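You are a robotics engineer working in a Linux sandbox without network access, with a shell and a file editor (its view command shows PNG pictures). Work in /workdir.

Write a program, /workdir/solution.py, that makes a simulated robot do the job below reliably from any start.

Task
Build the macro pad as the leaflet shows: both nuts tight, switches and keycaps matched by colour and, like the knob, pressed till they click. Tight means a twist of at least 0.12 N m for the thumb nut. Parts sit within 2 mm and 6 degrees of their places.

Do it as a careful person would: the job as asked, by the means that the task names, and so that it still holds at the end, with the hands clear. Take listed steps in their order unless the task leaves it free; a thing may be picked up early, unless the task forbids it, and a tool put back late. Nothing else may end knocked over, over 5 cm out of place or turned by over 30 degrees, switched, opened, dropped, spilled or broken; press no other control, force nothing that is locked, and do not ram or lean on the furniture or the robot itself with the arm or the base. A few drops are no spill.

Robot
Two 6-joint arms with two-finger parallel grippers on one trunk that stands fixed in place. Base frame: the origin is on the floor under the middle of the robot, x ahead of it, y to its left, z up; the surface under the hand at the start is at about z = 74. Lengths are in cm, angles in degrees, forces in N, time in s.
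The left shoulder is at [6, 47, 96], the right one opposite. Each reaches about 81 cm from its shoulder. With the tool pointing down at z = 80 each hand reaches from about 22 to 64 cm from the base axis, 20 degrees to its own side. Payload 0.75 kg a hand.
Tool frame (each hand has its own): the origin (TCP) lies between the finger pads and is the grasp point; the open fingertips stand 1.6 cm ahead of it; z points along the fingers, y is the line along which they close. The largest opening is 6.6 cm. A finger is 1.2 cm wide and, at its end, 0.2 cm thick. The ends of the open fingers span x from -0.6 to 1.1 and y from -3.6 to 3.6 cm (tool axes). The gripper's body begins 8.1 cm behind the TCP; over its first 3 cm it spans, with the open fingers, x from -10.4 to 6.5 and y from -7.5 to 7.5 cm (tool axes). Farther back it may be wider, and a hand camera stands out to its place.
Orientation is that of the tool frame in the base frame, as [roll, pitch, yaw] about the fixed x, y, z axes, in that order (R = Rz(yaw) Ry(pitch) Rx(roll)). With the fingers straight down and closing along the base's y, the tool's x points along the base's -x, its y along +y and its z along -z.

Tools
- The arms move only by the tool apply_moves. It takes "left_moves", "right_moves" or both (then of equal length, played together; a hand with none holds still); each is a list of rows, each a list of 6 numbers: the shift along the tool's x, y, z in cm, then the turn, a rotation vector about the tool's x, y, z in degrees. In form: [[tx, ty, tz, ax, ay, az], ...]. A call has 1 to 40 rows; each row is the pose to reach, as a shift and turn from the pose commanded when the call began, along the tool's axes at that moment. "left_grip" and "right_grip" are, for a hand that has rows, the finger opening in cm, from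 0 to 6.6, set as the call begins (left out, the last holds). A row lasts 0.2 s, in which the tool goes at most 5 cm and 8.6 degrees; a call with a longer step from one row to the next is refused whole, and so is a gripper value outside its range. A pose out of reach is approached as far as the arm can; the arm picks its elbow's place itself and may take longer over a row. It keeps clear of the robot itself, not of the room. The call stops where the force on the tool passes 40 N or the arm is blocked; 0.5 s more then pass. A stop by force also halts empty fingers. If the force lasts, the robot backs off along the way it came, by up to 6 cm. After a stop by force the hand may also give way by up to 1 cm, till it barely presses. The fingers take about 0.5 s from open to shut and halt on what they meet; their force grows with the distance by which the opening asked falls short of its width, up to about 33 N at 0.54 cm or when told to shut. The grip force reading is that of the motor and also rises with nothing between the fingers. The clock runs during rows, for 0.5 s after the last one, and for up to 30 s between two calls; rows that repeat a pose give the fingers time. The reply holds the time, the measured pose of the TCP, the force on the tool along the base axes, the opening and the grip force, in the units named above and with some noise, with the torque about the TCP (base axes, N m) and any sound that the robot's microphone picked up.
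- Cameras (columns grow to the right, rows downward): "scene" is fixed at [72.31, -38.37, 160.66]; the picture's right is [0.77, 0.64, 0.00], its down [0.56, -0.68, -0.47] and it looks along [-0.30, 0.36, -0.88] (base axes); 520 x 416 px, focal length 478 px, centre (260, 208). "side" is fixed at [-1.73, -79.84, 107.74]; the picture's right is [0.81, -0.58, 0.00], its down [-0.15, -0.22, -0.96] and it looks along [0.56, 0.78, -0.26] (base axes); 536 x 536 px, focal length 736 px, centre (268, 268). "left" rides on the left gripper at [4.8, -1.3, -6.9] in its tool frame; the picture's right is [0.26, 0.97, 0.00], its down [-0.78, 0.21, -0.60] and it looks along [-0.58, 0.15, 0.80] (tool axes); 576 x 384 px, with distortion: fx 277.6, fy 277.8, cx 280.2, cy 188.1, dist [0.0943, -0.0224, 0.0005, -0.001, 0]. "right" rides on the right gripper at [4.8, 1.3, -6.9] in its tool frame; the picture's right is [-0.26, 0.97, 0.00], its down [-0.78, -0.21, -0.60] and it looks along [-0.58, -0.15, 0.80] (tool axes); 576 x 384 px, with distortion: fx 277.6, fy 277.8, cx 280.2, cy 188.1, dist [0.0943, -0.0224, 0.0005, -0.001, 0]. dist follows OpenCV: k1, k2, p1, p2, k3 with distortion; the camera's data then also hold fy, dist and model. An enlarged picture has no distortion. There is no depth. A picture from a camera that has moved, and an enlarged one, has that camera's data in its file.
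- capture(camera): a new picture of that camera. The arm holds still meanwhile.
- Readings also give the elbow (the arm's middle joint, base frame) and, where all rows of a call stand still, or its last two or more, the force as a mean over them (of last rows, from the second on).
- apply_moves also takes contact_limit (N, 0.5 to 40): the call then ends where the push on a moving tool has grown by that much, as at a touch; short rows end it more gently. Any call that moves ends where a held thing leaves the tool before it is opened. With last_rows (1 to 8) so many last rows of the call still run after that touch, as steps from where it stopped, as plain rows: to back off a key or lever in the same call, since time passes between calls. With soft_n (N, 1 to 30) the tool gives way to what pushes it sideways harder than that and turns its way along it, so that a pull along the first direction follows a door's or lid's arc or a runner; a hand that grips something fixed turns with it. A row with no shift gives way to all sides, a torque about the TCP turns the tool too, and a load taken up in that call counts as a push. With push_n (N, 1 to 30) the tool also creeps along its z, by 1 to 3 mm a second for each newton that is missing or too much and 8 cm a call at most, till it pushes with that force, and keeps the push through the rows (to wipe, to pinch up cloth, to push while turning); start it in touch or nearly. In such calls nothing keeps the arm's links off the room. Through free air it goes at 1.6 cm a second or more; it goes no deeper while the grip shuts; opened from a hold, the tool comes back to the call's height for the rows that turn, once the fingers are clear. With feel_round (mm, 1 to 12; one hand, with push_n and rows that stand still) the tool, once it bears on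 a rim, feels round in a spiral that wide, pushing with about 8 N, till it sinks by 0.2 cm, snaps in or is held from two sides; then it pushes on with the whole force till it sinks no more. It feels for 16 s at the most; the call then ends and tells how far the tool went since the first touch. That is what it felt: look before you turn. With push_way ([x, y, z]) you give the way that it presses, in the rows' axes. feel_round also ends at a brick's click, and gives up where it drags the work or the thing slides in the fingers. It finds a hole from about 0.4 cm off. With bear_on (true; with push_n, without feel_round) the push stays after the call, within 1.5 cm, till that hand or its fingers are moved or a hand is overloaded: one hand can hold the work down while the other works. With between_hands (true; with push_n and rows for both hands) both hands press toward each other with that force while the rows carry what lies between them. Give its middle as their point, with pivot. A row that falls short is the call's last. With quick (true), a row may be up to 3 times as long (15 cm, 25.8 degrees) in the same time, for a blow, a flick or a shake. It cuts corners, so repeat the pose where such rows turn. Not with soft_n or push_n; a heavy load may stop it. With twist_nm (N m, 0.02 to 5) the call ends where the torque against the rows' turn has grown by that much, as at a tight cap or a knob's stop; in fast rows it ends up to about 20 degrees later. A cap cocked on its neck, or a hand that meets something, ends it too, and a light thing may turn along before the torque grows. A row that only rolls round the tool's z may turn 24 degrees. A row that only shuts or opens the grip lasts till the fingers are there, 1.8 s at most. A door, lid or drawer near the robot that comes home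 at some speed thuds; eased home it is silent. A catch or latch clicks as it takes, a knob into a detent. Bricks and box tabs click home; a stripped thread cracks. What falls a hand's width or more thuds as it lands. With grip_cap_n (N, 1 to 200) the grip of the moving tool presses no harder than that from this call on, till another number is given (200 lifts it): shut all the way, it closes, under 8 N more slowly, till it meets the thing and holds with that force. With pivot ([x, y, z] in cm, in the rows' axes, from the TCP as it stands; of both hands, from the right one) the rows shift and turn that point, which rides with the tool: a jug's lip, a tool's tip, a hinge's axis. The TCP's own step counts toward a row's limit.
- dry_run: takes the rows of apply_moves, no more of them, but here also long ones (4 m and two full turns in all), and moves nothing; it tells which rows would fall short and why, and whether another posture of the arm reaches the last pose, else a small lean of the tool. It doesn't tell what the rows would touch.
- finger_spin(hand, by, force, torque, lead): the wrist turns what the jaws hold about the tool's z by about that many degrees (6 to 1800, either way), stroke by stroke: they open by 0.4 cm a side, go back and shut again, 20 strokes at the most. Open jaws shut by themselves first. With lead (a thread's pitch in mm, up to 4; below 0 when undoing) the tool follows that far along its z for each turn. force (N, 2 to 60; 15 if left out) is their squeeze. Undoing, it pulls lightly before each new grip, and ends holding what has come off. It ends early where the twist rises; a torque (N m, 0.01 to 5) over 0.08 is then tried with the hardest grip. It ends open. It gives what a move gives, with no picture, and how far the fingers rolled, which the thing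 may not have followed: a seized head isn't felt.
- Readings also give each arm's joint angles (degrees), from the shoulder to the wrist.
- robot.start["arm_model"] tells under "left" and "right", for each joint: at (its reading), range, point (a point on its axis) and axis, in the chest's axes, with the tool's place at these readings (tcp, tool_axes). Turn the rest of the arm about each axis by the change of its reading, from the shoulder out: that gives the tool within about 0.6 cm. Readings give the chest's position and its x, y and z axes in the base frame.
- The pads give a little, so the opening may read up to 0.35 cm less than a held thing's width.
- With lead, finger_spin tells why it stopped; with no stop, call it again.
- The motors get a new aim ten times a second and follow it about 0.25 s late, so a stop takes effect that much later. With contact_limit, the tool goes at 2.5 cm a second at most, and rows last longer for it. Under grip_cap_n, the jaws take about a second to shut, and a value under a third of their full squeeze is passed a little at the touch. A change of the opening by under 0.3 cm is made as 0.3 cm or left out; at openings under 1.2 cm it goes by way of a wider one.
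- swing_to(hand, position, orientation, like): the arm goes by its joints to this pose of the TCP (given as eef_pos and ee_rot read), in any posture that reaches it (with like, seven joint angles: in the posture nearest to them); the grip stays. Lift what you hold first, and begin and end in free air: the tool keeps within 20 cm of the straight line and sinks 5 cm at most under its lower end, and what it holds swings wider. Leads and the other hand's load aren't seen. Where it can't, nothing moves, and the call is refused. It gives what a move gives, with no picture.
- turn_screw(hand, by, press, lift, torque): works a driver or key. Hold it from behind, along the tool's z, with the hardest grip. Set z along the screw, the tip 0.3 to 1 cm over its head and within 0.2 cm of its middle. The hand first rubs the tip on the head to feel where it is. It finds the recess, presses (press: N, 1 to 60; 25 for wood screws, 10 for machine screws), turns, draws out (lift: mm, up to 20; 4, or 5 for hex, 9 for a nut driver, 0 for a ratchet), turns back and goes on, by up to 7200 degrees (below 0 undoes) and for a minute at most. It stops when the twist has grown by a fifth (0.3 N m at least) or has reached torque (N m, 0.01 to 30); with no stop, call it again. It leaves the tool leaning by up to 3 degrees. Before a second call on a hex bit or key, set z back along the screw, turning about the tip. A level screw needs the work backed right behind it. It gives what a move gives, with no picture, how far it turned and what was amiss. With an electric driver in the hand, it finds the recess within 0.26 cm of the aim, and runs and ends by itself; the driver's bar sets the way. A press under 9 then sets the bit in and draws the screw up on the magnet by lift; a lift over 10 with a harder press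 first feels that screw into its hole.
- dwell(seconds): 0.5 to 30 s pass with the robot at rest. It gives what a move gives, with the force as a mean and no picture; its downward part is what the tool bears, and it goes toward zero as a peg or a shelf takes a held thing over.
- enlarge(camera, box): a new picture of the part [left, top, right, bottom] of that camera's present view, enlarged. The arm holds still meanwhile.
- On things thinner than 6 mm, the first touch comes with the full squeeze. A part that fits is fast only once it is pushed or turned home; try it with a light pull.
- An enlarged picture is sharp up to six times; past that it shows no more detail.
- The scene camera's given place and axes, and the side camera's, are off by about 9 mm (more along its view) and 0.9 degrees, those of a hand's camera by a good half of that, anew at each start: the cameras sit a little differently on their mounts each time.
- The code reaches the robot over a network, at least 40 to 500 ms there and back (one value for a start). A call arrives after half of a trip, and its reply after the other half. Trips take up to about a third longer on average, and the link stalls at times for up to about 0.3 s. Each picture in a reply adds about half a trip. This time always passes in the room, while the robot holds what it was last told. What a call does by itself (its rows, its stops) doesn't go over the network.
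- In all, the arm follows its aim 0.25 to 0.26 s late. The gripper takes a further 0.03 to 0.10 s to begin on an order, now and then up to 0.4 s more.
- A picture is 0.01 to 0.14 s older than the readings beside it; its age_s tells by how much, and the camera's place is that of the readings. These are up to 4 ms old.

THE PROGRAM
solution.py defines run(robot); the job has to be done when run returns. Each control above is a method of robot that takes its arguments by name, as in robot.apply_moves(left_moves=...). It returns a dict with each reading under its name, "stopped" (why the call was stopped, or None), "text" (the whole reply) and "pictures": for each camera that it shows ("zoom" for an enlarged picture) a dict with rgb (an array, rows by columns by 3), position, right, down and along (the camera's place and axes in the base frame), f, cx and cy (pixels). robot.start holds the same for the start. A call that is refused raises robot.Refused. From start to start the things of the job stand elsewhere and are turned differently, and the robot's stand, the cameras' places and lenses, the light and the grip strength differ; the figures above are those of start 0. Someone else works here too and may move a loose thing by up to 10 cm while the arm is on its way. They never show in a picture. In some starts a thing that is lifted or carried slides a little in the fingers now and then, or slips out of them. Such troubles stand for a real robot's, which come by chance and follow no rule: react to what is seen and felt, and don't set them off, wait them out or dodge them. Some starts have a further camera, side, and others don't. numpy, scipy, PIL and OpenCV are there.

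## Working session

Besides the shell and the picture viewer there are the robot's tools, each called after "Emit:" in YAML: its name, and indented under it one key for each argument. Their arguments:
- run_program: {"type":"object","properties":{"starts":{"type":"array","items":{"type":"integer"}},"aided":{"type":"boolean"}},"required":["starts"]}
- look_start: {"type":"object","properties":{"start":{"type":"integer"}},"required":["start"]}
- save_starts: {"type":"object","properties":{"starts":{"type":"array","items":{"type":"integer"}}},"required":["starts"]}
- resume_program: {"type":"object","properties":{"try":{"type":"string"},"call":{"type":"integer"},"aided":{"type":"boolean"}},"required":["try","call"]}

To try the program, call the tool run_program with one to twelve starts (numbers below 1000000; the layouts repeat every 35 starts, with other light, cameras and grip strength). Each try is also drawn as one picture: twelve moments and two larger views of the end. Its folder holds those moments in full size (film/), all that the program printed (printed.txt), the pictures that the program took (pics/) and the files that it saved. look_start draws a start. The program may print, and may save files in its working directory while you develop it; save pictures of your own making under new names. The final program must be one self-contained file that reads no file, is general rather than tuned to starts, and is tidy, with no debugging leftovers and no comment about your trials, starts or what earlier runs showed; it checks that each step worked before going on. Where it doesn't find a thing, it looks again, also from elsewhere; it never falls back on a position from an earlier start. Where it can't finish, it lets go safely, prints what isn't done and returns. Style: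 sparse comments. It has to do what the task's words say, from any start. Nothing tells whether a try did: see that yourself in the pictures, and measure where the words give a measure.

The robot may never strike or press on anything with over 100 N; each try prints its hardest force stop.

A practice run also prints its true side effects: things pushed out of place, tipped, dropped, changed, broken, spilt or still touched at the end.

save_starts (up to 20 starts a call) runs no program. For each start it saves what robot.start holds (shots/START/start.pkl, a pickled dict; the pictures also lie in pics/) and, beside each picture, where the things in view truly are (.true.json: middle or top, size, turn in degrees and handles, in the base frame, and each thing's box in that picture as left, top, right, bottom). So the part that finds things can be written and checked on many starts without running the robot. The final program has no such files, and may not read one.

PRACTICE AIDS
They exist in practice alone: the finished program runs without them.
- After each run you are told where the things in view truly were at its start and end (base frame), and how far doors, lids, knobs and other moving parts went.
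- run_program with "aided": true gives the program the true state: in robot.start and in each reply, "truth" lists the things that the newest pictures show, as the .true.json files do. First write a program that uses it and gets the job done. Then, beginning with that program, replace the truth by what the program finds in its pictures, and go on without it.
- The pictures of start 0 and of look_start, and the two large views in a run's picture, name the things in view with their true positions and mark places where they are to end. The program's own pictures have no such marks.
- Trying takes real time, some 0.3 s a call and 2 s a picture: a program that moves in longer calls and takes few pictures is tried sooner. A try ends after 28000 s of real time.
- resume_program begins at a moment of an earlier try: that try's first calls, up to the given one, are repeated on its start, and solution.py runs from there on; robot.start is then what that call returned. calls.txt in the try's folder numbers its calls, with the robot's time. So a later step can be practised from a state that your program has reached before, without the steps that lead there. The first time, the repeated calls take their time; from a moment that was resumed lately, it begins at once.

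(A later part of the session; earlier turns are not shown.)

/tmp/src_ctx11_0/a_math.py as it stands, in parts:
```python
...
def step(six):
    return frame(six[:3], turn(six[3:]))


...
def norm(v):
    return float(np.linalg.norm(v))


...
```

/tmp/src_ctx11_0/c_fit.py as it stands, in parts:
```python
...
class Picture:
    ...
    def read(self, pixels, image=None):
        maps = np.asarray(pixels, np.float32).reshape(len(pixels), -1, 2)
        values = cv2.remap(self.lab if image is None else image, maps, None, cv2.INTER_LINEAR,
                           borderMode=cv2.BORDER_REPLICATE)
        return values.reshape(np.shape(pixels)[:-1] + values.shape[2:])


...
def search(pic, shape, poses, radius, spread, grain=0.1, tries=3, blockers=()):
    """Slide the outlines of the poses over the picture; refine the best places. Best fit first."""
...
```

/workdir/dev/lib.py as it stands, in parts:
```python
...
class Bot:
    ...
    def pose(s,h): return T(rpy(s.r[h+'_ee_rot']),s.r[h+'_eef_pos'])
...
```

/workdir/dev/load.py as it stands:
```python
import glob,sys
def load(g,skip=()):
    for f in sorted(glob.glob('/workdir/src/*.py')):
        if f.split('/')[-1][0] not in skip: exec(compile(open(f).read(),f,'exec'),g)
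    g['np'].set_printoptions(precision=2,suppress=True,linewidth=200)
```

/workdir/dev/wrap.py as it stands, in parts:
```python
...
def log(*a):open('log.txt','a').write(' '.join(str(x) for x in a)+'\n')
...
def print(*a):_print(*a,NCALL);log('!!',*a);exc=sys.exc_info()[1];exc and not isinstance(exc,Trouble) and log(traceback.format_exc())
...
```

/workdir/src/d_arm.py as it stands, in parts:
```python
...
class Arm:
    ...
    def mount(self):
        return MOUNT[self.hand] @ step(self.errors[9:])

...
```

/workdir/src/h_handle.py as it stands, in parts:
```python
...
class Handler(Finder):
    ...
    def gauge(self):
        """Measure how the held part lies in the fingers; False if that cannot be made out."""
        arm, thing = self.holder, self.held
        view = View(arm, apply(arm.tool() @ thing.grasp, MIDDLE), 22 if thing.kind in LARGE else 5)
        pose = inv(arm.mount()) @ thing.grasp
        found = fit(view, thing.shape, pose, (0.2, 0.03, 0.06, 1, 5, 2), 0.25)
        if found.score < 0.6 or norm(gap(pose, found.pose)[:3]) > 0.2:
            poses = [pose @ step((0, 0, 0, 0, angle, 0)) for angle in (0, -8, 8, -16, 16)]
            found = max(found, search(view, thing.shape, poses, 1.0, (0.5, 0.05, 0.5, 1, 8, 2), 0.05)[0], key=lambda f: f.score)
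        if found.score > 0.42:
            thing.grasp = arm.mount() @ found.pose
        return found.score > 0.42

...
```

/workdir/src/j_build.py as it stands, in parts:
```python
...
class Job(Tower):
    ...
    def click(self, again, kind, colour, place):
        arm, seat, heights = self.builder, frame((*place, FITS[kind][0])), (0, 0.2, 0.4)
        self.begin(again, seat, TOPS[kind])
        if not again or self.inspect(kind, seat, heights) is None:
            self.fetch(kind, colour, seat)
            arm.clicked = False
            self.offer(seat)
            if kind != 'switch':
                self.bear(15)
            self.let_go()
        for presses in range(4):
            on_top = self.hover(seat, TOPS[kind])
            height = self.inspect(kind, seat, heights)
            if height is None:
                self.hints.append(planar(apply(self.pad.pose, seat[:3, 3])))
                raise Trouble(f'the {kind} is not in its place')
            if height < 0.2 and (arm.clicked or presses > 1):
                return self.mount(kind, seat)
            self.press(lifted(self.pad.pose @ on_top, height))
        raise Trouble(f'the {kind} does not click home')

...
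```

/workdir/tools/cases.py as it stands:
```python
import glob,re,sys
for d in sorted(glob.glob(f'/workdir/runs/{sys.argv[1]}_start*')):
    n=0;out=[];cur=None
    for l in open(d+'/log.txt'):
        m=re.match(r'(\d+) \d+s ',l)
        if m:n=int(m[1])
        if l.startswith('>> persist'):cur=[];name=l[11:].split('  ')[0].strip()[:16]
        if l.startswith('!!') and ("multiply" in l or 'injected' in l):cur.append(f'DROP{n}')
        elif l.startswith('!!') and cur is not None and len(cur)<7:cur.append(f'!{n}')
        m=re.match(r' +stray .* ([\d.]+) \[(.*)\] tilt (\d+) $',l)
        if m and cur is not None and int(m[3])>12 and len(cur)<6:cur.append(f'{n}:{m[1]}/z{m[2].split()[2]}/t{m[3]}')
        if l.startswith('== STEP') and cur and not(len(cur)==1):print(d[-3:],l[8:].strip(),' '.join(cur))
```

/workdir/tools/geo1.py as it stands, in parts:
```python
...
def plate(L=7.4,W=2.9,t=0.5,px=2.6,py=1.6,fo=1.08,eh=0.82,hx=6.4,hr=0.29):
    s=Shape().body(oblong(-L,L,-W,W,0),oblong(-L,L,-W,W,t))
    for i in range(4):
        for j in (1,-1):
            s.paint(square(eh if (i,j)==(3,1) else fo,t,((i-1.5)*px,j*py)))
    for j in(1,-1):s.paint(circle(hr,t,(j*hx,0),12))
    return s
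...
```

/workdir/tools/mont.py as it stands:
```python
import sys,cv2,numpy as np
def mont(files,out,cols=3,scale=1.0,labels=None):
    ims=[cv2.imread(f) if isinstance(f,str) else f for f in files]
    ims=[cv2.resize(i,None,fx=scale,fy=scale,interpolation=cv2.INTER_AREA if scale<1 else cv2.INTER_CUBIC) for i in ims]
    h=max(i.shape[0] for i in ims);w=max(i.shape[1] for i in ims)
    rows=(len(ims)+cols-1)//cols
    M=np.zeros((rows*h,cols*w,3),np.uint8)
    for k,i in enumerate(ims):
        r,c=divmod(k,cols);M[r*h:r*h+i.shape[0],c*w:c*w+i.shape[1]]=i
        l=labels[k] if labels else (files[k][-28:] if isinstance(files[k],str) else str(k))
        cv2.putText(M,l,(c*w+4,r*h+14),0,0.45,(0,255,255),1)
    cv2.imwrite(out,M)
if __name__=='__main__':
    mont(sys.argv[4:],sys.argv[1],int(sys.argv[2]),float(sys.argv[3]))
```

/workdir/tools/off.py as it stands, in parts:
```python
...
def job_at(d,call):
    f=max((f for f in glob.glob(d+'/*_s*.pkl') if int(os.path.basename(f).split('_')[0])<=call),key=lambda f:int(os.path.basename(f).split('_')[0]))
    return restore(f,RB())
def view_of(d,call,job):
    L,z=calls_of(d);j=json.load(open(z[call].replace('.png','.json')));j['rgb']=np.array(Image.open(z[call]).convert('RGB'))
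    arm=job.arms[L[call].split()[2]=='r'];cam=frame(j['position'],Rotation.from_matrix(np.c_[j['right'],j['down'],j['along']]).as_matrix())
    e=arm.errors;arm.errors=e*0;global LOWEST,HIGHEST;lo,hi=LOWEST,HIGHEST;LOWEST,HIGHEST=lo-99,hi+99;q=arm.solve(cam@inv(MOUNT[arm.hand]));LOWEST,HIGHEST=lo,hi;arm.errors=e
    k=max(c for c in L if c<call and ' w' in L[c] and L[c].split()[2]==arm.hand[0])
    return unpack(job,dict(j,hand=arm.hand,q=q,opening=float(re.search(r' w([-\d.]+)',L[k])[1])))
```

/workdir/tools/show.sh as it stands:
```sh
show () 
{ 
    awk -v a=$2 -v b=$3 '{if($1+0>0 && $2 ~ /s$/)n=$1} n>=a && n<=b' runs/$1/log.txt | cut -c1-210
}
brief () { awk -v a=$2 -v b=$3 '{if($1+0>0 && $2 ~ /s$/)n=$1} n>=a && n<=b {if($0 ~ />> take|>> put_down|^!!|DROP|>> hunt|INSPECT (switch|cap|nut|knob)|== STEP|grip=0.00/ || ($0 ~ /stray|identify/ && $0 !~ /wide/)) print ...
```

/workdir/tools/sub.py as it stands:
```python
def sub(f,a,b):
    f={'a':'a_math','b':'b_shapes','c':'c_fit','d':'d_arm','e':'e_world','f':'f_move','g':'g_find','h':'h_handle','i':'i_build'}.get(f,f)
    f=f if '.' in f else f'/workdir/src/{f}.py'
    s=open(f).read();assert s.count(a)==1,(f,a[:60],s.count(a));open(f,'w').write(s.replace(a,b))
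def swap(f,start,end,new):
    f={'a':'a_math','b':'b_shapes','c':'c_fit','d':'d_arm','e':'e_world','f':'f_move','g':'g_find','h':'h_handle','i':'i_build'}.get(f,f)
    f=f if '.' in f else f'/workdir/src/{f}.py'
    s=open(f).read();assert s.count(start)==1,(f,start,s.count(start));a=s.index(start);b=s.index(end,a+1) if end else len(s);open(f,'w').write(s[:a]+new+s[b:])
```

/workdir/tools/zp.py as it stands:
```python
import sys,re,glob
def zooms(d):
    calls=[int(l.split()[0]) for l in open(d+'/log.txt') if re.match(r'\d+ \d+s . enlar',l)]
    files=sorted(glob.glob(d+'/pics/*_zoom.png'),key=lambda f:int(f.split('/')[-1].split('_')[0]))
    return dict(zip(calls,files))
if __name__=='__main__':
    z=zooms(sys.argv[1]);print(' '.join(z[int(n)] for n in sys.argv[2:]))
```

View /workdir/view/m.png

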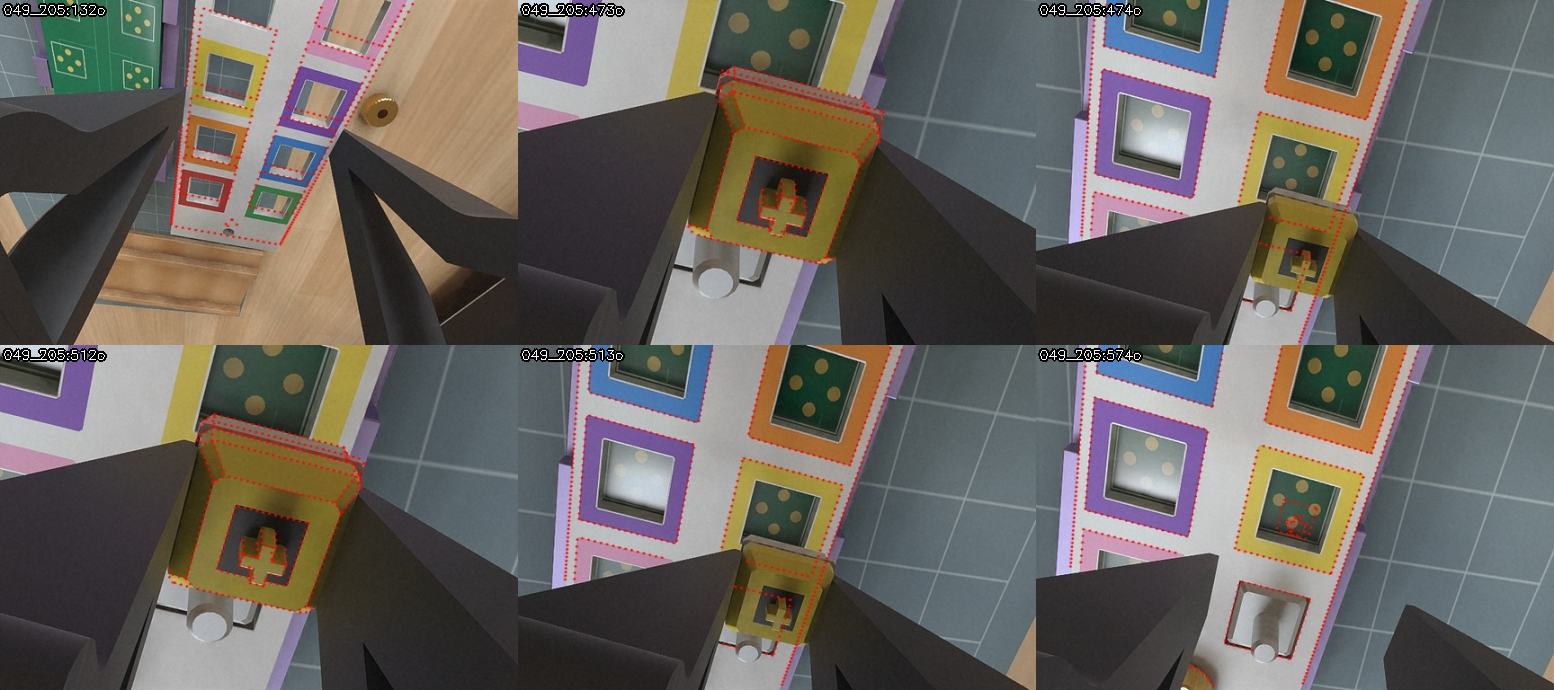

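```bash
cd /workdir && cat > /tmp/t13.py <<'E'
exec(open('/workdir/tools/off.py').read())
d='runs/049_start205'
job=job_at(d,132);arm=job.builder
for c in (132,):
    v=view_of(d,c,job);plate=[t for t in job.loose if t.kind=='plate'][0]
    g=Way(arm,plate,180).grasp;pose=inv(arm.mount())@g
    out=[]
    for dx in np.arange(-1.2,1.3,.3):
      for a in (-8,0,8):
        f=fit(v,plate.shape,pose@step((dx,0,0,0,a,0)),(0.3,0.05,0.3,1,8,2),0.25);out.append((round(f.score,2),round(dx,1),a,gap(pose,f.pose)))
    for o in sorted(out,key=lambda o:-o[0])[:8]:print(o)
    poses = [pose @ step((0, 0, 0, 0, angle, 0)) for angle in (0, -8, 8, -16, 16)]
    for f in search(v, plate.shape, poses, 1.0, (0.5, 0.05, 0.5, 1, 8, 2), 0.05):print(round(f.score,2),gap(pose,f.pose))
    poses = [pose @ step((dx, 0, 0, 0, angle, 0)) for angle in (0, -8, 8, -16, 16) for dx in (0,-.5,.5,-1,1)]
    for f in search(v, plate.shape, poses, 1.0, (0.5, 0.05, 0.5, 1, 8, 2), 0.05,5):print('b',round(f.score,2),gap(pose,f.pose))
E
python /tmp/t13.py; python - <<'E'
import glob,re,numpy as np
# all gauges that needed the search
for d in sorted(glob.glob('/workdir/runs/049_start*')+glob.glob('/workdir/runs/039_start*')):
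    L=open(d+'/log.txt').read().split('\n');n=0
    for i,l in enumerate(L):
        m=re.match(r'(\d+) \d+s ',l)
        if m:n=int(m[1])
        if re.match(r' +search (switch|cap|nut|knob|board|plate)',l) and re.match(r' +fit ',L[i-1]) and 'enlar' in L[i-2]:print(d[-12:],n,re.sub(' +',' ',L[i-1]),'|',re.sub(' +',' ',l))
E
```

```text
(0.94, np.float64(0.0), 0, array([-0.04, -0.  , -0.5 ,  0.02, -1.85,  0.1 ]))
(0.94, np.float64(0.3), -8, array([-0.04, -0.  , -0.5 , -0.01, -1.88,  0.1 ]))
(0.94, np.float64(0.3), 0, array([-0.04, -0.  , -0.5 , -0.  , -1.84,  0.09]))
(0.72, np.float64(-0.3), 0, array([-0.42, -0.  , -0.51, -0.03, -1.53,  0.01]))
(0.72, np.float64(0.6), 0, array([ 0.37, -0.  , -0.47,  0.28, -1.58,  0.08]))
(0.61, np.float64(-0.6), 0, array([-0.77, -0.  , -0.52,  0.02, -1.62,  0.04]))
(0.59, np.float64(-0.3), -8, array([-0.34, -0.02, -0.38, -0.66, -4.11, -0.18]))
(0.59, np.float64(0.0), -8, array([-0.34, -0.02, -0.38, -0.67, -4.14, -0.18]))
0.72 [ 0.37 -0.   -0.47  0.28 -1.57  0.08]
0.63 [ 0.72 -0.   -0.47 -0.   -1.6   0.08]
0.57 [ 0.1   0.02 -0.25 -0.72 -5.46  0.28]
b 0.94 [-0.04 -0.   -0.5  -0.01 -1.83  0.09]
b 0.72 [ 0.37 -0.   -0.47  0.28 -1.57  0.08]
b 0.72 [-0.42 -0.   -0.51 -0.08 -1.45 -0.01]
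b 0.63 [ 0.72 -0.   -0.47 -0.   -1.6   0.08]
b 0.57 [ 0.1   0.02 -0.25 -0.72 -5.46  0.28]
/039_start70 489  fit switch 0.75 490 [ 0.19 0.03 -0.09 -0.69 -0.25 -0.08]  |  search switch 0.75 485 [ 0.21 0.04 -0.13 -0.24 -0.24 0.18] 
/039_start77 498  fit switch 0.72 462 [ 0.21 0. 0.05 -1.87 -0.13 -0.44]  |  search switch 0.72 456 [ 0.21 0. 0.05 -1.81 -0.16 -0.4 ] 
/039_start77 627  fit switch 0.71 520 [-0.09 0.02 -0.21 0.61 0.44 0.16]  |  search switch 0.75 499 [-0.07 0.01 -0.26 0.49 0.55 0.07] 
/039_start77 884  fit switch 0.7 491 [ 0. 0. -0.22 -0.31 0.28 0.07]  |  search switch 0.74 480 [ 0.04 0.01 -0.28 -0.14 0.37 0.14] 
/039_start79 1118  fit cap 0.77 272 [-0.32 0.02 0.15 0.1 0.25 -0.15]  |  search cap 0.78 272 [-0.33 0.02 0.16 0.16 0.26 -0.1 ] 
/039_start82 992  fit cap 0.74 261 [-0.28 0.02 0.19 0.03 -0.78 -2.26]  |  search cap 0.73 262 [-0.3 0.04 0.2 0.23 -0.61 -1.65] 
/039_start82 1083  fit cap 0.66 267 [-0.28 -0.03 0.1 -0.58 0.39 -0.23]  |  search cap 0.68 268 [-0.3 -0.03 0.11 -0.58 0.51 -0.39] 
/039_start83 1258  fit knob 0.58 303 [-0.17 0.02 0.17 -0.04 0.18 -0.36]  |  search knob 0.59 308 [-0.22 0.03 0.2 0.19 0.3 -0.26] 
/039_start84 466  fit switch 0.73 479 [ 0.1 0.01 -0.2 -0.21 -0.1 -0.16]  |  search switch 0.75 496 [ 0.13 0.02 -0.24 -0.05 0.03 0. ] 
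/039_start84 941  fit cap 0.8 254 [-0.17 0.01 0.11 -0.41 1.12 0.16]  |  search cap 0.8 255 [-0.18 0.01 0.12 -0.42 1.11 0.17] 
/039_start84 1058  fit cap 0.69 270 [-0.24 -0. 0.12 -0.24 0.08 -0.09]  |  search cap 0.68 270 [-0.25 -0. 0.13 -0.16 0.06 -0.02] 
/039_start87 806  fit switch 0.63 522 [ 0.19 -0. 0.09 -0.28 -0.28 -0.03]  |  search switch 0.63 522 [ 0.18 -0.01 0.11 -0.37 -0.35 -0.07] 
/039_start87 1434  fit knob 0.58 296 [-0.1 0.02 0.18 0.4 1.23 -0.42]  |  search knob 0.6 299 [-0.19 0.05 0.22 0.61 1.4 -0.33] 
/039_start94 642  fit switch 0.76 538 [ 0.18 0. -0.1 0.68 0.5 0.07]  |  search switch 0.78 505 [ 0.18 -0.01 -0.12 0.42 0.44 -0.02] 
/039_start94 1371  fit knob 0.58 382 [-0.01 -0. 0.06 -0.06 0.14 0.29]  |  search knob 0.58 382 [-0.02 -0.01 0.07 -0.07 0.13 0.45] 
/039_start98 1231  fit cap 0.63 271 [-0.19 -0.05 0.13 -0.58 0.55 -0.15]  |  search cap 0.63 271 [-0.21 -0.05 0.14 -0.62 0.61 -0.31] 
/039_start98 1356  fit knob 0.59 425 [-0.01 -0.02 0.07 0.02 -0.28 -0.06]  |  search knob 0.59 424 [-0.02 -0.03 0.09 -0.17 -0.33 0.1 ] 
049_start185 1042  fit cap 0.83 262 [-0.23 -0.04 0.1 -0.06 0.09 0.01]  |  search cap 0.83 264 [-0.24 -0.05 0.11 -0.17 0.1 -0.35] 
049_start185 1089  fit knob 0.8 229 [ 0.31 0.01 -0.12 0.2 -0.42 0.39]  |  search knob 0.81 228 [ 0.31 0.01 -0.12 0.28 -0.39 0.31] 
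049_start185 1114  fit knob 0.58 418 [ 0.02 -0.02 0.04 0.06 -1.68 0.02]  |  search knob 0.58 419 [ 0.02 -0.03 0.05 -0.12 -1.7 -0.03] 
049_start186 838  fit cap 0.86 261 [-0.26 -0.02 0.05 0.08 -0.02 0.04]  |  search cap 0.87 261 [-0.26 -0.03 0.05 0.01 -0.01 -0.01] 
049_start190 1140  fit cap 0.86 269 [-0.4 0.01 0.08 0.48 0.85 0.18]  |  search cap 0.87 280 [-0.41 0.01 0.09 0.46 0.84 0.11] 
049_start191 1145  fit knob 0.64 355 [-0.2 -0.02 -0.01 -0.79 -2.01 -0.66]  |  search knob 0.65 356 [-0.2 -0.02 -0.01 -0.81 -2.01 -0.82] 
049_start191 1173  fit knob 0.6 408 [-0.09 0.01 -0.08 0.34 -0.93 0.08]  |  search knob 0.6 408 [-0.08 0.01 -0.09 0.3 -0.93 0.08] 
049_start194 391  fit switch 0.79 535 [-0.19 -0. 0.12 0.32 0.72 0.06]  |  search switch 0.78 537 [-0.21 -0. 0.13 0.26 0.7 -0.02] 
049_start194 1125  fit cap 0.68 228 [ 0.31 -0.03 0.05 -0.16 3.71 -2.22]  |  search cap 0.81 231 [ 0.32 0.02 0.14 0.4 -1.75 0.27] 
049_start194 1212  fit knob 0.77 243 [ 0.14 -0.02 0.14 0.23 -0.94 -0.08]  |  search knob 0.78 244 [ 0.13 -0.02 0.15 0.2 -0.95 -0.08] 
049_start197 997  fit cap 0.78 268 [-0.19 -0.02 0.07 -0.53 0.56 -0.04]  |  search cap 0.79 267 [-0.19 -0.02 0.07 -0.53 0.58 -0.04] 
049_start197 1331  fit knob 0.71 223 [-0.17 -0.01 -0.19 -0.35 -3.24 -0.12]  |  search knob 0.85 213 [-0.15 -0.02 -0.24 -0.64 -0.34 0.02] 
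049_start200 1193  fit knob 0.77 243 [ 0.42 0. -0.1 -0.04 -1.13 -0.18]  |  search knob 0.78 244 [ 0.43 0. -0.11 -0.01 -1.16 -0.27] 
049_start200 1215  fit knob 0.59 418 [-0. 0. -0.07 -0.06 -1.27 -0.19]  |  search knob 0.59 418 [ 0. 0. -0.08 -0.08 -1.27 -0.26] 
049_start201 1205  fit knob 0.59 411 [ 0.04 0.03 -0.12 0.02 -0.94 0.06]  |  search knob 0.6 407 [ 0.05 0.04 -0.14 0.12 -1. 0.23] 
049_start202 1231  fit cap 0.85 270 [-0.18 0.01 0.12 -0.01 0.21 0.34]  |  search cap 0.85 270 [-0.18 0.01 0.12 -0.03 0.21 0.33] 
049_start202 1312  fit knob 0.58 420 [ 0.09 0.04 -0.05 0.39 -1.07 0.15]  |  search knob 0.58 415 [ 0.1 0.04 -0.06 0.48 -1.07 0.05] 
049_start205 132  fit plate 0.39 547 [ 0.06 -0.05 -0.15 -0.2 3.05 1.42]  |  search plate 0.71 511 [ 0.73 -0. -0.58 0.12 -1.68 0.07] 
049_start205 194  fit plate 0.52 515 [-0.14 -0. 0.03 0.26 -0.48 -0.24]  |  search plate 0.65 532 [-0.68 -0.01 0.13 0.04 -3.89 -0.25] 
049_start205 877  fit switch 0.75 527 [0.2 0. 0.06 0.14 0.37 0.17]  |  search switch 0.75 531 [0.19 0.01 0.07 0.25 0.33 0.24] 
```

```bash
cd /workdir && python - <<'E'
import glob,re,numpy as np
for d in sorted(glob.glob('runs/049_start*')):
    L=open(d+'/log.txt').read().split('\n');free=[];name=''
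    for i,l in enumerate(L):
        if l.startswith('>> stroke'):s=i
        if l.startswith('<< stroke'):
            seg=[x for x in L[s:i] if 'Tz' in x];k=[j for j,x in enumerate(seg) if 'grip=0.00' in x][0]
            tz=[float(re.search(r'Tz([-\d.]+)',x)[1]) for x in seg[k+1:-1]]
            if len(tz)==1:free.append(tz[0])
            else:print(d[-3:],l[10:],'free',np.round(np.median(free),2),np.round(np.std(free),2),'g',re.search(r' g([\d.]+)',seg[k].split('->')[1])[1],'stop'*('stopped' in seg[k+1]),tz,'w',re.search(r' w([\d.]+)',seg[-2])[1])
E
```

```text
180 True free 0.05 0.04 g 30.6 stop [-0.19, 0.16, 0.21, 0.25, 0.27] w 1.68
180 True free 0.06 0.03 g 30.1 stop [-0.16, 0.2, 0.23, 0.28] w 1.65
185 False free 0.07 0.03 g 32.9  [0.14, 0.07, 0.05, -0.02, 0.07, 0.04, 0.07, 0.09, 0.07] w 1.68
185 True free 0.07 0.03 g 33.6 stop [-0.16, 0.28, 0.23] w 1.67
185 True free 0.07 0.03 g 32.8 stop [-0.21, 0.2, 0.29, 0.3] w 1.67
186 True free 0.06 0.01 g 32.8 stop [-0.16, 0.25, 0.23] w 1.65
186 True free 0.07 0.02 g 33.5 stop [-0.1, 0.17, 0.2, 0.15, 0.11, 0.1, 0.25, 0.24] w 1.65
190 True free 0.06 0.02 g 32.1 stop [-0.14, 0.19, 0.24, 0.2, 0.23] w 1.68
190 True free 0.06 0.02 g 31.9 stop [-0.1, 0.24, 0.23] w 1.68
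191 True free 0.07 0.03 g 30.4 stop [-0.09, 0.2, 0.15, 0.16, 0.04, 0.13, 0.21, 0.23, 0.18] w 1.7
191 True free 0.07 0.03 g 31.1 stop [-0.15, 0.18, 0.18, 0.23, 0.15, 0.04, 0.14, 0.16, 0.21] w 1.67
194 True free 0.06 0.02 g 32.7 stop [-0.23, 0.26, 0.27] w 1.65
194 True free 0.08 0.04 g 32.7 stop [-0.23, 0.26, 0.27] w 1.68
197 True free 0.08 0.02 g 26.7 stop [-0.11, 0.18, 0.17, 0.17, 0.13, 0.11, 0.16, 0.18, 0.21] w 1.68
197 True free 0.08 0.02 g 26.9 stop [-0.17, 0.21, 0.19, 0.15, 0.13, 0.08, 0.14, 0.2, 0.15] w 1.68
200 True free 0.11 0.02 g 26.3 stop [-0.11, 0.21, 0.24, 0.21, 0.16, 0.09, 0.23] w 1.65
200 False free 0.1 0.03 g 26.2  [0.12, 0.02, 0.05, 0.14, 0.12, 0.08, 0.03, 0.05, 0.08] w 1.68
200 True free 0.1 0.03 g 25.9 stop [-0.17, 0.22, 0.24] w 1.68
201 True free 0.08 0.02 g 28.0 stop [-0.14, 0.22, 0.22] w 1.7
201 True free 0.08 0.03 g 28.1 stop [-0.22, 0.28, 0.26] w 1.66
202 True free 0.07 0.02 g 33.1 stop [-0.12, 0.21, 0.17, 0.27, 0.17, 0.15, 0.24] w 1.66
202 True free 0.07 0.04 g 33.1 stop [-0.18, 0.24, 0.29] w 1.66
204 True free 0.06 0.04 g 33.1 stop [-0.14, 0.17, 0.15, 0.16, 0.16, 0.13, 0.19, 0.24, 0.22] w 1.68
204 True free 0.07 0.04 g 33.1 stop [-0.15, 0.21, 0.25, 0.18, 0.16, 0.07, 0.13, 0.23] w 1.66
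205 True free 0.11 0.02 g 25.8 stop [-0.12, 0.27, 0.16, 0.14, 0.12, 0.13, 0.2, 0.27] w 1.66
205 True free 0.08 0.03 g 25.1 stop [-0.13, 0.18, 0.18, 0.21, 0.13, 0.16, 0.19, 0.28, 0.24] w 1.68
```

```bash
cd /workdir && cat > /tmp/e2.py <<'E'
from sub import sub, swap
sub('h','''        if found.score < 0.6 or norm(gap(pose, found.pose)[:3]) > 0.2:
            poses = [pose @ step((0, 0, 0, 0, angle, 0)) for angle in (0, -8, 8, -16, 16)]
            found = max(found, search(view, thing.shape, poses, 1.0, (0.5, 0.05, 0.5, 1, 8, 2), 0.05)[0], key=lambda f: f.score)
''','''        large = thing.kind in LARGE
        if found.score < 0.6 + 0.2 * large or norm(gap(pose, found.pose)[:3]) > 0.2:
            shifts = itertools.product((0, -0.5, 0.5), (0, -0.5)) if large else [(0, 0)]
            poses = [pose @ step((x, 0, z, 0, angle, 0)) for x, z in shifts for angle in (0, -8, 8, -16, 16)]
            other = search(view, thing.shape, poses, 1.0, (0.5, 0.05, 0.5, 1, 8, 2), 0.05, 3 + 3 * large)[0]
            found = max(found, other, key=lambda f: f.score)
''')
sub('j_build',"            if height < 0.2 and (arm.clicked or presses > 1):","            if height < (0.38 if kind == 'cap' else 0.2) and (arm.clicked or presses > 1):")
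E
PYTHONPATH=tools python /tmp/e2.py; cat > tools/margins.py <<'E'
import glob,re,sys,numpy as np,collections
H=collections.defaultdict(list)
for d in sorted(sum([glob.glob(f'/workdir/runs/{r}_start*') for r in sys.argv[1:]],[])):
    L=open(d+'/log.txt').read().split('\n');n=0;ctx=[];name=''
    for i,l in enumerate(L):
        m=re.match(r'(\d+) \d+s ',l)
        if m:n=int(m[1])
        tag=(d.split('/')[-1].replace('_start','_'),n)
        if l.startswith('>> persist'):name=l
        m=re.match(r' +fit (pad|case) ([\d.]+) (\d+)',l)
        if m and 'finding' not in name:H['pad score'].append((float(m[2]),*tag));H['pad count'].append((int(m[3]),*tag))
        if m and 'finding' in name:H['case first'].append((float(m[2]),*tag))
        m=re.match(r' +(fit|search) (switch|cap|nut|knob) ([\d.]+)',l)
        if m and not L[i+1].strip().startswith('search '+m[2]):H['gauge '+m[2]].append((float(m[3]),*tag))
        m=re.match(r' +identify (\w+) ([\d.]+)',l)
        if m:H['identify '+m[1]].append((float(m[2]),*tag))
        if l.startswith('<< persist True'):
            k=[x for x in L[i-3:i] if 'INSPECT' in x]
            if k:
                a=[re.match(r' +INSPECT (\w+) ([\d.]+) \[(.*)\]',x) for x in k];kind=a[0][1];v=np.array(a[0][3].split(),float);s=float(a[0][2])
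                s=(s+float(a[1][2]))/2 if kind=='switch' else (s+.9-float(a[1][2]))/2 if kind=='cap' else s
                H['final score '+kind].append((round(s,2),*tag));H['final -h '+kind].append((-v[2],*tag));H['final -xy '+kind].append((-round(np.hypot(*v[:2]),2),*tag));H['final -tilt '+kind].append((-round(np.hypot(*v[3:5]),1),*tag))
                if kind in('switch','cap','knob') and 'clicked' not in k[0]:H['unheard'].append((0,*tag))
for k in sorted(H):v=sorted(H[k]);print(k,len(v),'median',v[len(v)//2][0],' '.join(f'{a}@{b}:{c}' for a,b,c in v[:5]))
E
python tools/margins.py 039 049
```

```text
Traceback (most recent call last):
  File "/workdir/tools/margins.py", line 21, in <module>
    s=(s+float(a[1][2]))/2 if kind=='switch' else (s+.9-float(a[1][2]))/2 if kind=='cap' else s
               ~^^^
IndexError: list index out of range
```

```bash
cd /workdir && sed -i "s/            if k:$/            if k and not(len(k)<2 and re.search('switch|cap|stem',k[0])):/" tools/margins.py && python tools/margins.py 039 049
```

```text
case first 167 median 0.76 0.41@039_82:55 0.49@039_82:53 0.51@039_82:57 0.6@039_98:53 0.61@039_78:64
final -h board 24 median -0.16 -0.2@039_87:118 -0.2@039_98:192 -0.2@049_190:269 -0.19@049_200:119 -0.18@049_197:162
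final -h cap 149 median -0.06 -0.19@049_180:1136 -0.19@049_190:1262 -0.18@049_200:1070 -0.17@049_180:1056 -0.17@049_190:1128
final -h knob 20 median -0.01 -0.05@039_78:1275 -0.05@039_83:1315 -0.04@039_70:1285 -0.03@039_82:1286 -0.03@049_200:1242
final -h nut 48 median 0.01 -0.1@049_205:347 -0.06@039_82:358 -0.06@049_197:432 -0.05@039_77:489 -0.05@049_204:363
final -h plate 24 median -0.05 -0.11@049_190:312 -0.1@039_88:152 -0.09@049_205:232 -0.08@039_78:231 -0.07@039_76:208
final -h switch 84 median 0.05 -0.01@049_191:769 0.01@049_186:579 0.01@049_191:623 0.02@049_180:834 0.02@049_180:897
final -tilt board 24 median -0.4 -1.6@039_88:114 -1.2@049_204:105 -1.1@049_205:114 -0.8@049_186:137 -0.8@049_202:202
final -tilt cap 149 median -1.1 -3.3@039_94:1223 -3.1@039_84:1184 -2.5@039_79:1359 -2.5@049_191:1134 -2.5@049_197:1310
final -tilt knob 20 median -0.8 -1.7@049_197:1434 -1.3@039_87:1494 -1.3@039_94:1405 -1.2@049_185:1156 -1.2@049_191:1231
final -tilt nut 48 median -0.6 -1.6@039_84:348 -1.3@049_197:432 -1.3@049_205:447 -1.2@039_98:441 -1.1@049_202:472
final -tilt plate 24 median -0.5 -1.1@039_76:208 -1.1@039_78:231 -1.0@039_77:265 -1.0@039_88:152 -0.8@039_82:257
final -tilt switch 84 median -0.6 -1.9@049_194:624 -1.6@049_180:526 -1.6@049_190:731 -1.5@049_185:557 -1.5@049_185:670
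final -xy board 24 median -0.04 -0.07@049_201:134 -0.06@039_82:225 -0.06@039_88:114 -0.06@039_94:192 -0.05@039_79:119
final -xy cap 149 median -0.03 -0.07@039_79:1063 -0.07@039_84:1092 -0.06@039_77:1054 -0.06@039_79:1108 -0.06@039_79:1156
final -xy knob 20 median -0.02 -0.04@039_82:1286 -0.04@039_87:1494 -0.04@049_201:1225 -0.04@049_202:1338 -0.04@049_204:1239
final -xy nut 48 median -0.04 -0.08@049_197:432 -0.07@049_194:341 -0.06@039_70:365 -0.06@039_70:463 -0.06@039_78:455
final -xy plate 24 median -0.06 -0.09@039_70:227 -0.09@049_190:312 -0.08@049_191:152 -0.08@049_202:243 -0.08@049_205:232
final -xy switch 84 median -0.02 -0.04@049_180:526 -0.04@049_185:500 -0.04@049_190:609 -0.04@049_202:530 -0.04@049_202:597
final score board 24 median 0.87 0.8@049_185:108 0.82@039_76:166 0.82@039_77:229 0.82@039_83:190 0.82@049_186:137
final score cap 149 median 0.77 0.69@049_204:1167 0.7@049_197:1188 0.7@049_197:1310 0.7@049_202:1167 0.7@049_204:1104
final score knob 20 median 0.69 0.55@049_202:1338 0.57@039_70:1285 0.59@049_191:1231 0.63@049_190:1454 0.64@039_79:1410
final score nut 48 median 0.8 0.72@039_84:348 0.72@049_202:472 0.73@039_77:399 0.74@039_84:250 0.74@049_180:447
final score plate 24 median 0.96 0.92@039_76:208 0.94@049_186:181 0.94@049_204:142 0.95@039_83:260 0.95@039_94:231
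final score switch 84 median 0.79 0.7@049_202:716 0.7@049_202:837 0.72@049_202:655 0.72@049_202:774 0.72@049_202:898
gauge cap 290 median 0.83 0.63@039_98:1231 0.67@039_83:1075 0.68@039_82:1083 0.68@039_84:1058 0.71@039_77:1452
gauge knob 43 median 0.64 0.58@039_94:1371 0.58@049_185:1114 0.58@049_202:1312 0.59@039_83:1258 0.59@039_98:1356
gauge nut 61 median 0.73 0.66@039_83:137 0.68@049_180:86 0.69@039_76:85 0.69@039_77:138 0.69@039_98:358
gauge switch 295 median 0.74 0.6@039_76:483 0.61@039_98:714 0.61@049_202:807 0.62@039_76:397 0.62@039_77:166
identify cap 295 median 0.8 0.16@039_82:966 0.33@049_186:871 0.43@049_205:1126 0.46@049_205:449 0.48@049_200:690
identify knob 46 median 0.66 0.03@039_87:490 0.55@039_83:1267 0.57@049_194:1223 0.57@049_202:1305 0.58@049_190:1422
identify nut 63 median 0.72 0.06@039_84:427 0.54@039_94:394 0.6@049_202:268 0.66@039_77:401 0.66@049_185:145
identify switch 277 median 0.72 0.59@039_83:514 0.6@039_83:588 0.6@049_197:527 0.62@039_83:457 0.63@039_79:419
pad count 1415 median 1443 176@039_87:154 224@039_98:175 234@049_205:101 238@049_201:116 239@049_200:101
pad score 1415 median 0.79 0.32@039_70:127 0.38@039_94:164 0.38@049_202:167 0.47@039_82:178 0.54@049_190:141
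```

```bash
cd /workdir; . tools/show.sh; grep -n "FAILED\|not to be found" runs/048_start141/printed.txt runs/048_start143/printed.txt | head -24; python tools/cases.py 048 | grep "False"
```

```text
runs/048_start141/printed.txt:8:the orange cap: the cap is not to be found [844]
runs/048_start141/printed.txt:9:the orange cap: the cap is not to be found [918]
runs/048_start141/printed.txt:10:the orange cap: the cap is not to be found [1002]
runs/048_start141/printed.txt:11:the orange cap: the cap is not to be found [1075]
runs/048_start141/printed.txt:12:the orange cap: the cap is not to be found [1156]
runs/048_start141/printed.txt:13:the orange cap: the cap is not to be found [1231]
runs/048_start141/printed.txt:14:the orange cap: the cap is not to be found [1312]
runs/048_start141/printed.txt:15:FAILED the orange cap [1312]
runs/048_start141/printed.txt:18:the knob: the knob is not to be found [1680]
runs/048_start141/printed.txt:19:the knob: the knob is not to be found [1760]
runs/048_start143/printed.txt:7:the pink switch: the switch is not to be found [517]
runs/048_start143/printed.txt:8:the pink switch: the switch is not to be found [587]
runs/048_start143/printed.txt:9:the pink switch: the switch is not to be found [671]
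runs/048_start143/printed.txt:10:the pink switch: the switch is not to be found [742]
runs/048_start143/printed.txt:11:the pink switch: the switch is not to be found [823]
runs/048_start143/printed.txt:12:the pink switch: the switch is not to be found [894]
runs/048_start143/printed.txt:13:the pink switch: the switch is not to be found [975]
runs/048_start143/printed.txt:14:FAILED the pink switch [975]
runs/048_start143/printed.txt:18:the knob: the knob is not to be found [1339]
runs/048_start143/printed.txt:19:the knob: the knob is not to be found [1419]
runs/048_start143/printed.txt:20:the knob: the knob is not to be found [1489]
runs/048_start143/printed.txt:21:the knob: the knob is not to be found [1573]
runs/048_start143/printed.txt:22:the knob: the knob is not to be found [1644]
runs/048_start143/printed.txt:23:the knob: the knob is not to be found [1728]
141 the orange cap False 582 DROP758 777:0.43/z77.74/t165 838:0.39/z74.88/t141 844:0.4/z74.66/t172 !844 859:0.41/z77.82/t163 !918
142 the red switch False 153 DROP496 515:0.41/z75.75/t167 517:0.38/z74.9/t155 519:0.42/z75.76/t167 521:0.39/z75.49/t155 581:0.67/z74.79/t79 !581
142 the knob False 583 DROP1251 1278:0.51/z74.96/t90 1280:0.42/z75.67/t91 1332:0.39/z75.08/t71 1335:0.22/z75.01/t83 1338:0.41/z76.32/t71 !1338
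143 the pink switch False 555 DROP431 450:0.38/z75.51/t155 511:0.2/z74.92/t172 513:0.17/z74.92/t171 515:0.32/z74.91/t159 !517 !587
143 the knob False 576 DROP1262 1331:0.39/z75.01/t37 1334:0.41/z75.07/t47 1337:0.32/z75.27/t137 1339:0.47/z75.08/t49 !1339 !1419
145 the knob False 655 DROP808 817:0.34/z75.09/t103 833:0.42/z75.02/t97 835:0.26/z76.83/t159 897:0.46/z75.06/t74 899:0.4/z76.62/t103 !901
150 the red switch False 503 DROP495 514:0.74/z76.85/t57 516:0.53/z76.77/t45 518:0.45/z76.37/t19 530:0.72/z76.84/t57 532:0.6/z76.79/t75 !568
150 the knob False 111 DROP1643 1652:0.4/z74.88/t23 1656:0.52/z75.07/t101 !1656 1667:0.51/z75.06/t101 !1667 !1678
155 the knob False 589 DROP849 868:0.45/z75.03/t97 870:0.43/z75.54/t91 872:0.3/z76.81/t86 932:0.45/z75.03/t97 934:0.44/z75.53/t91 !938
```

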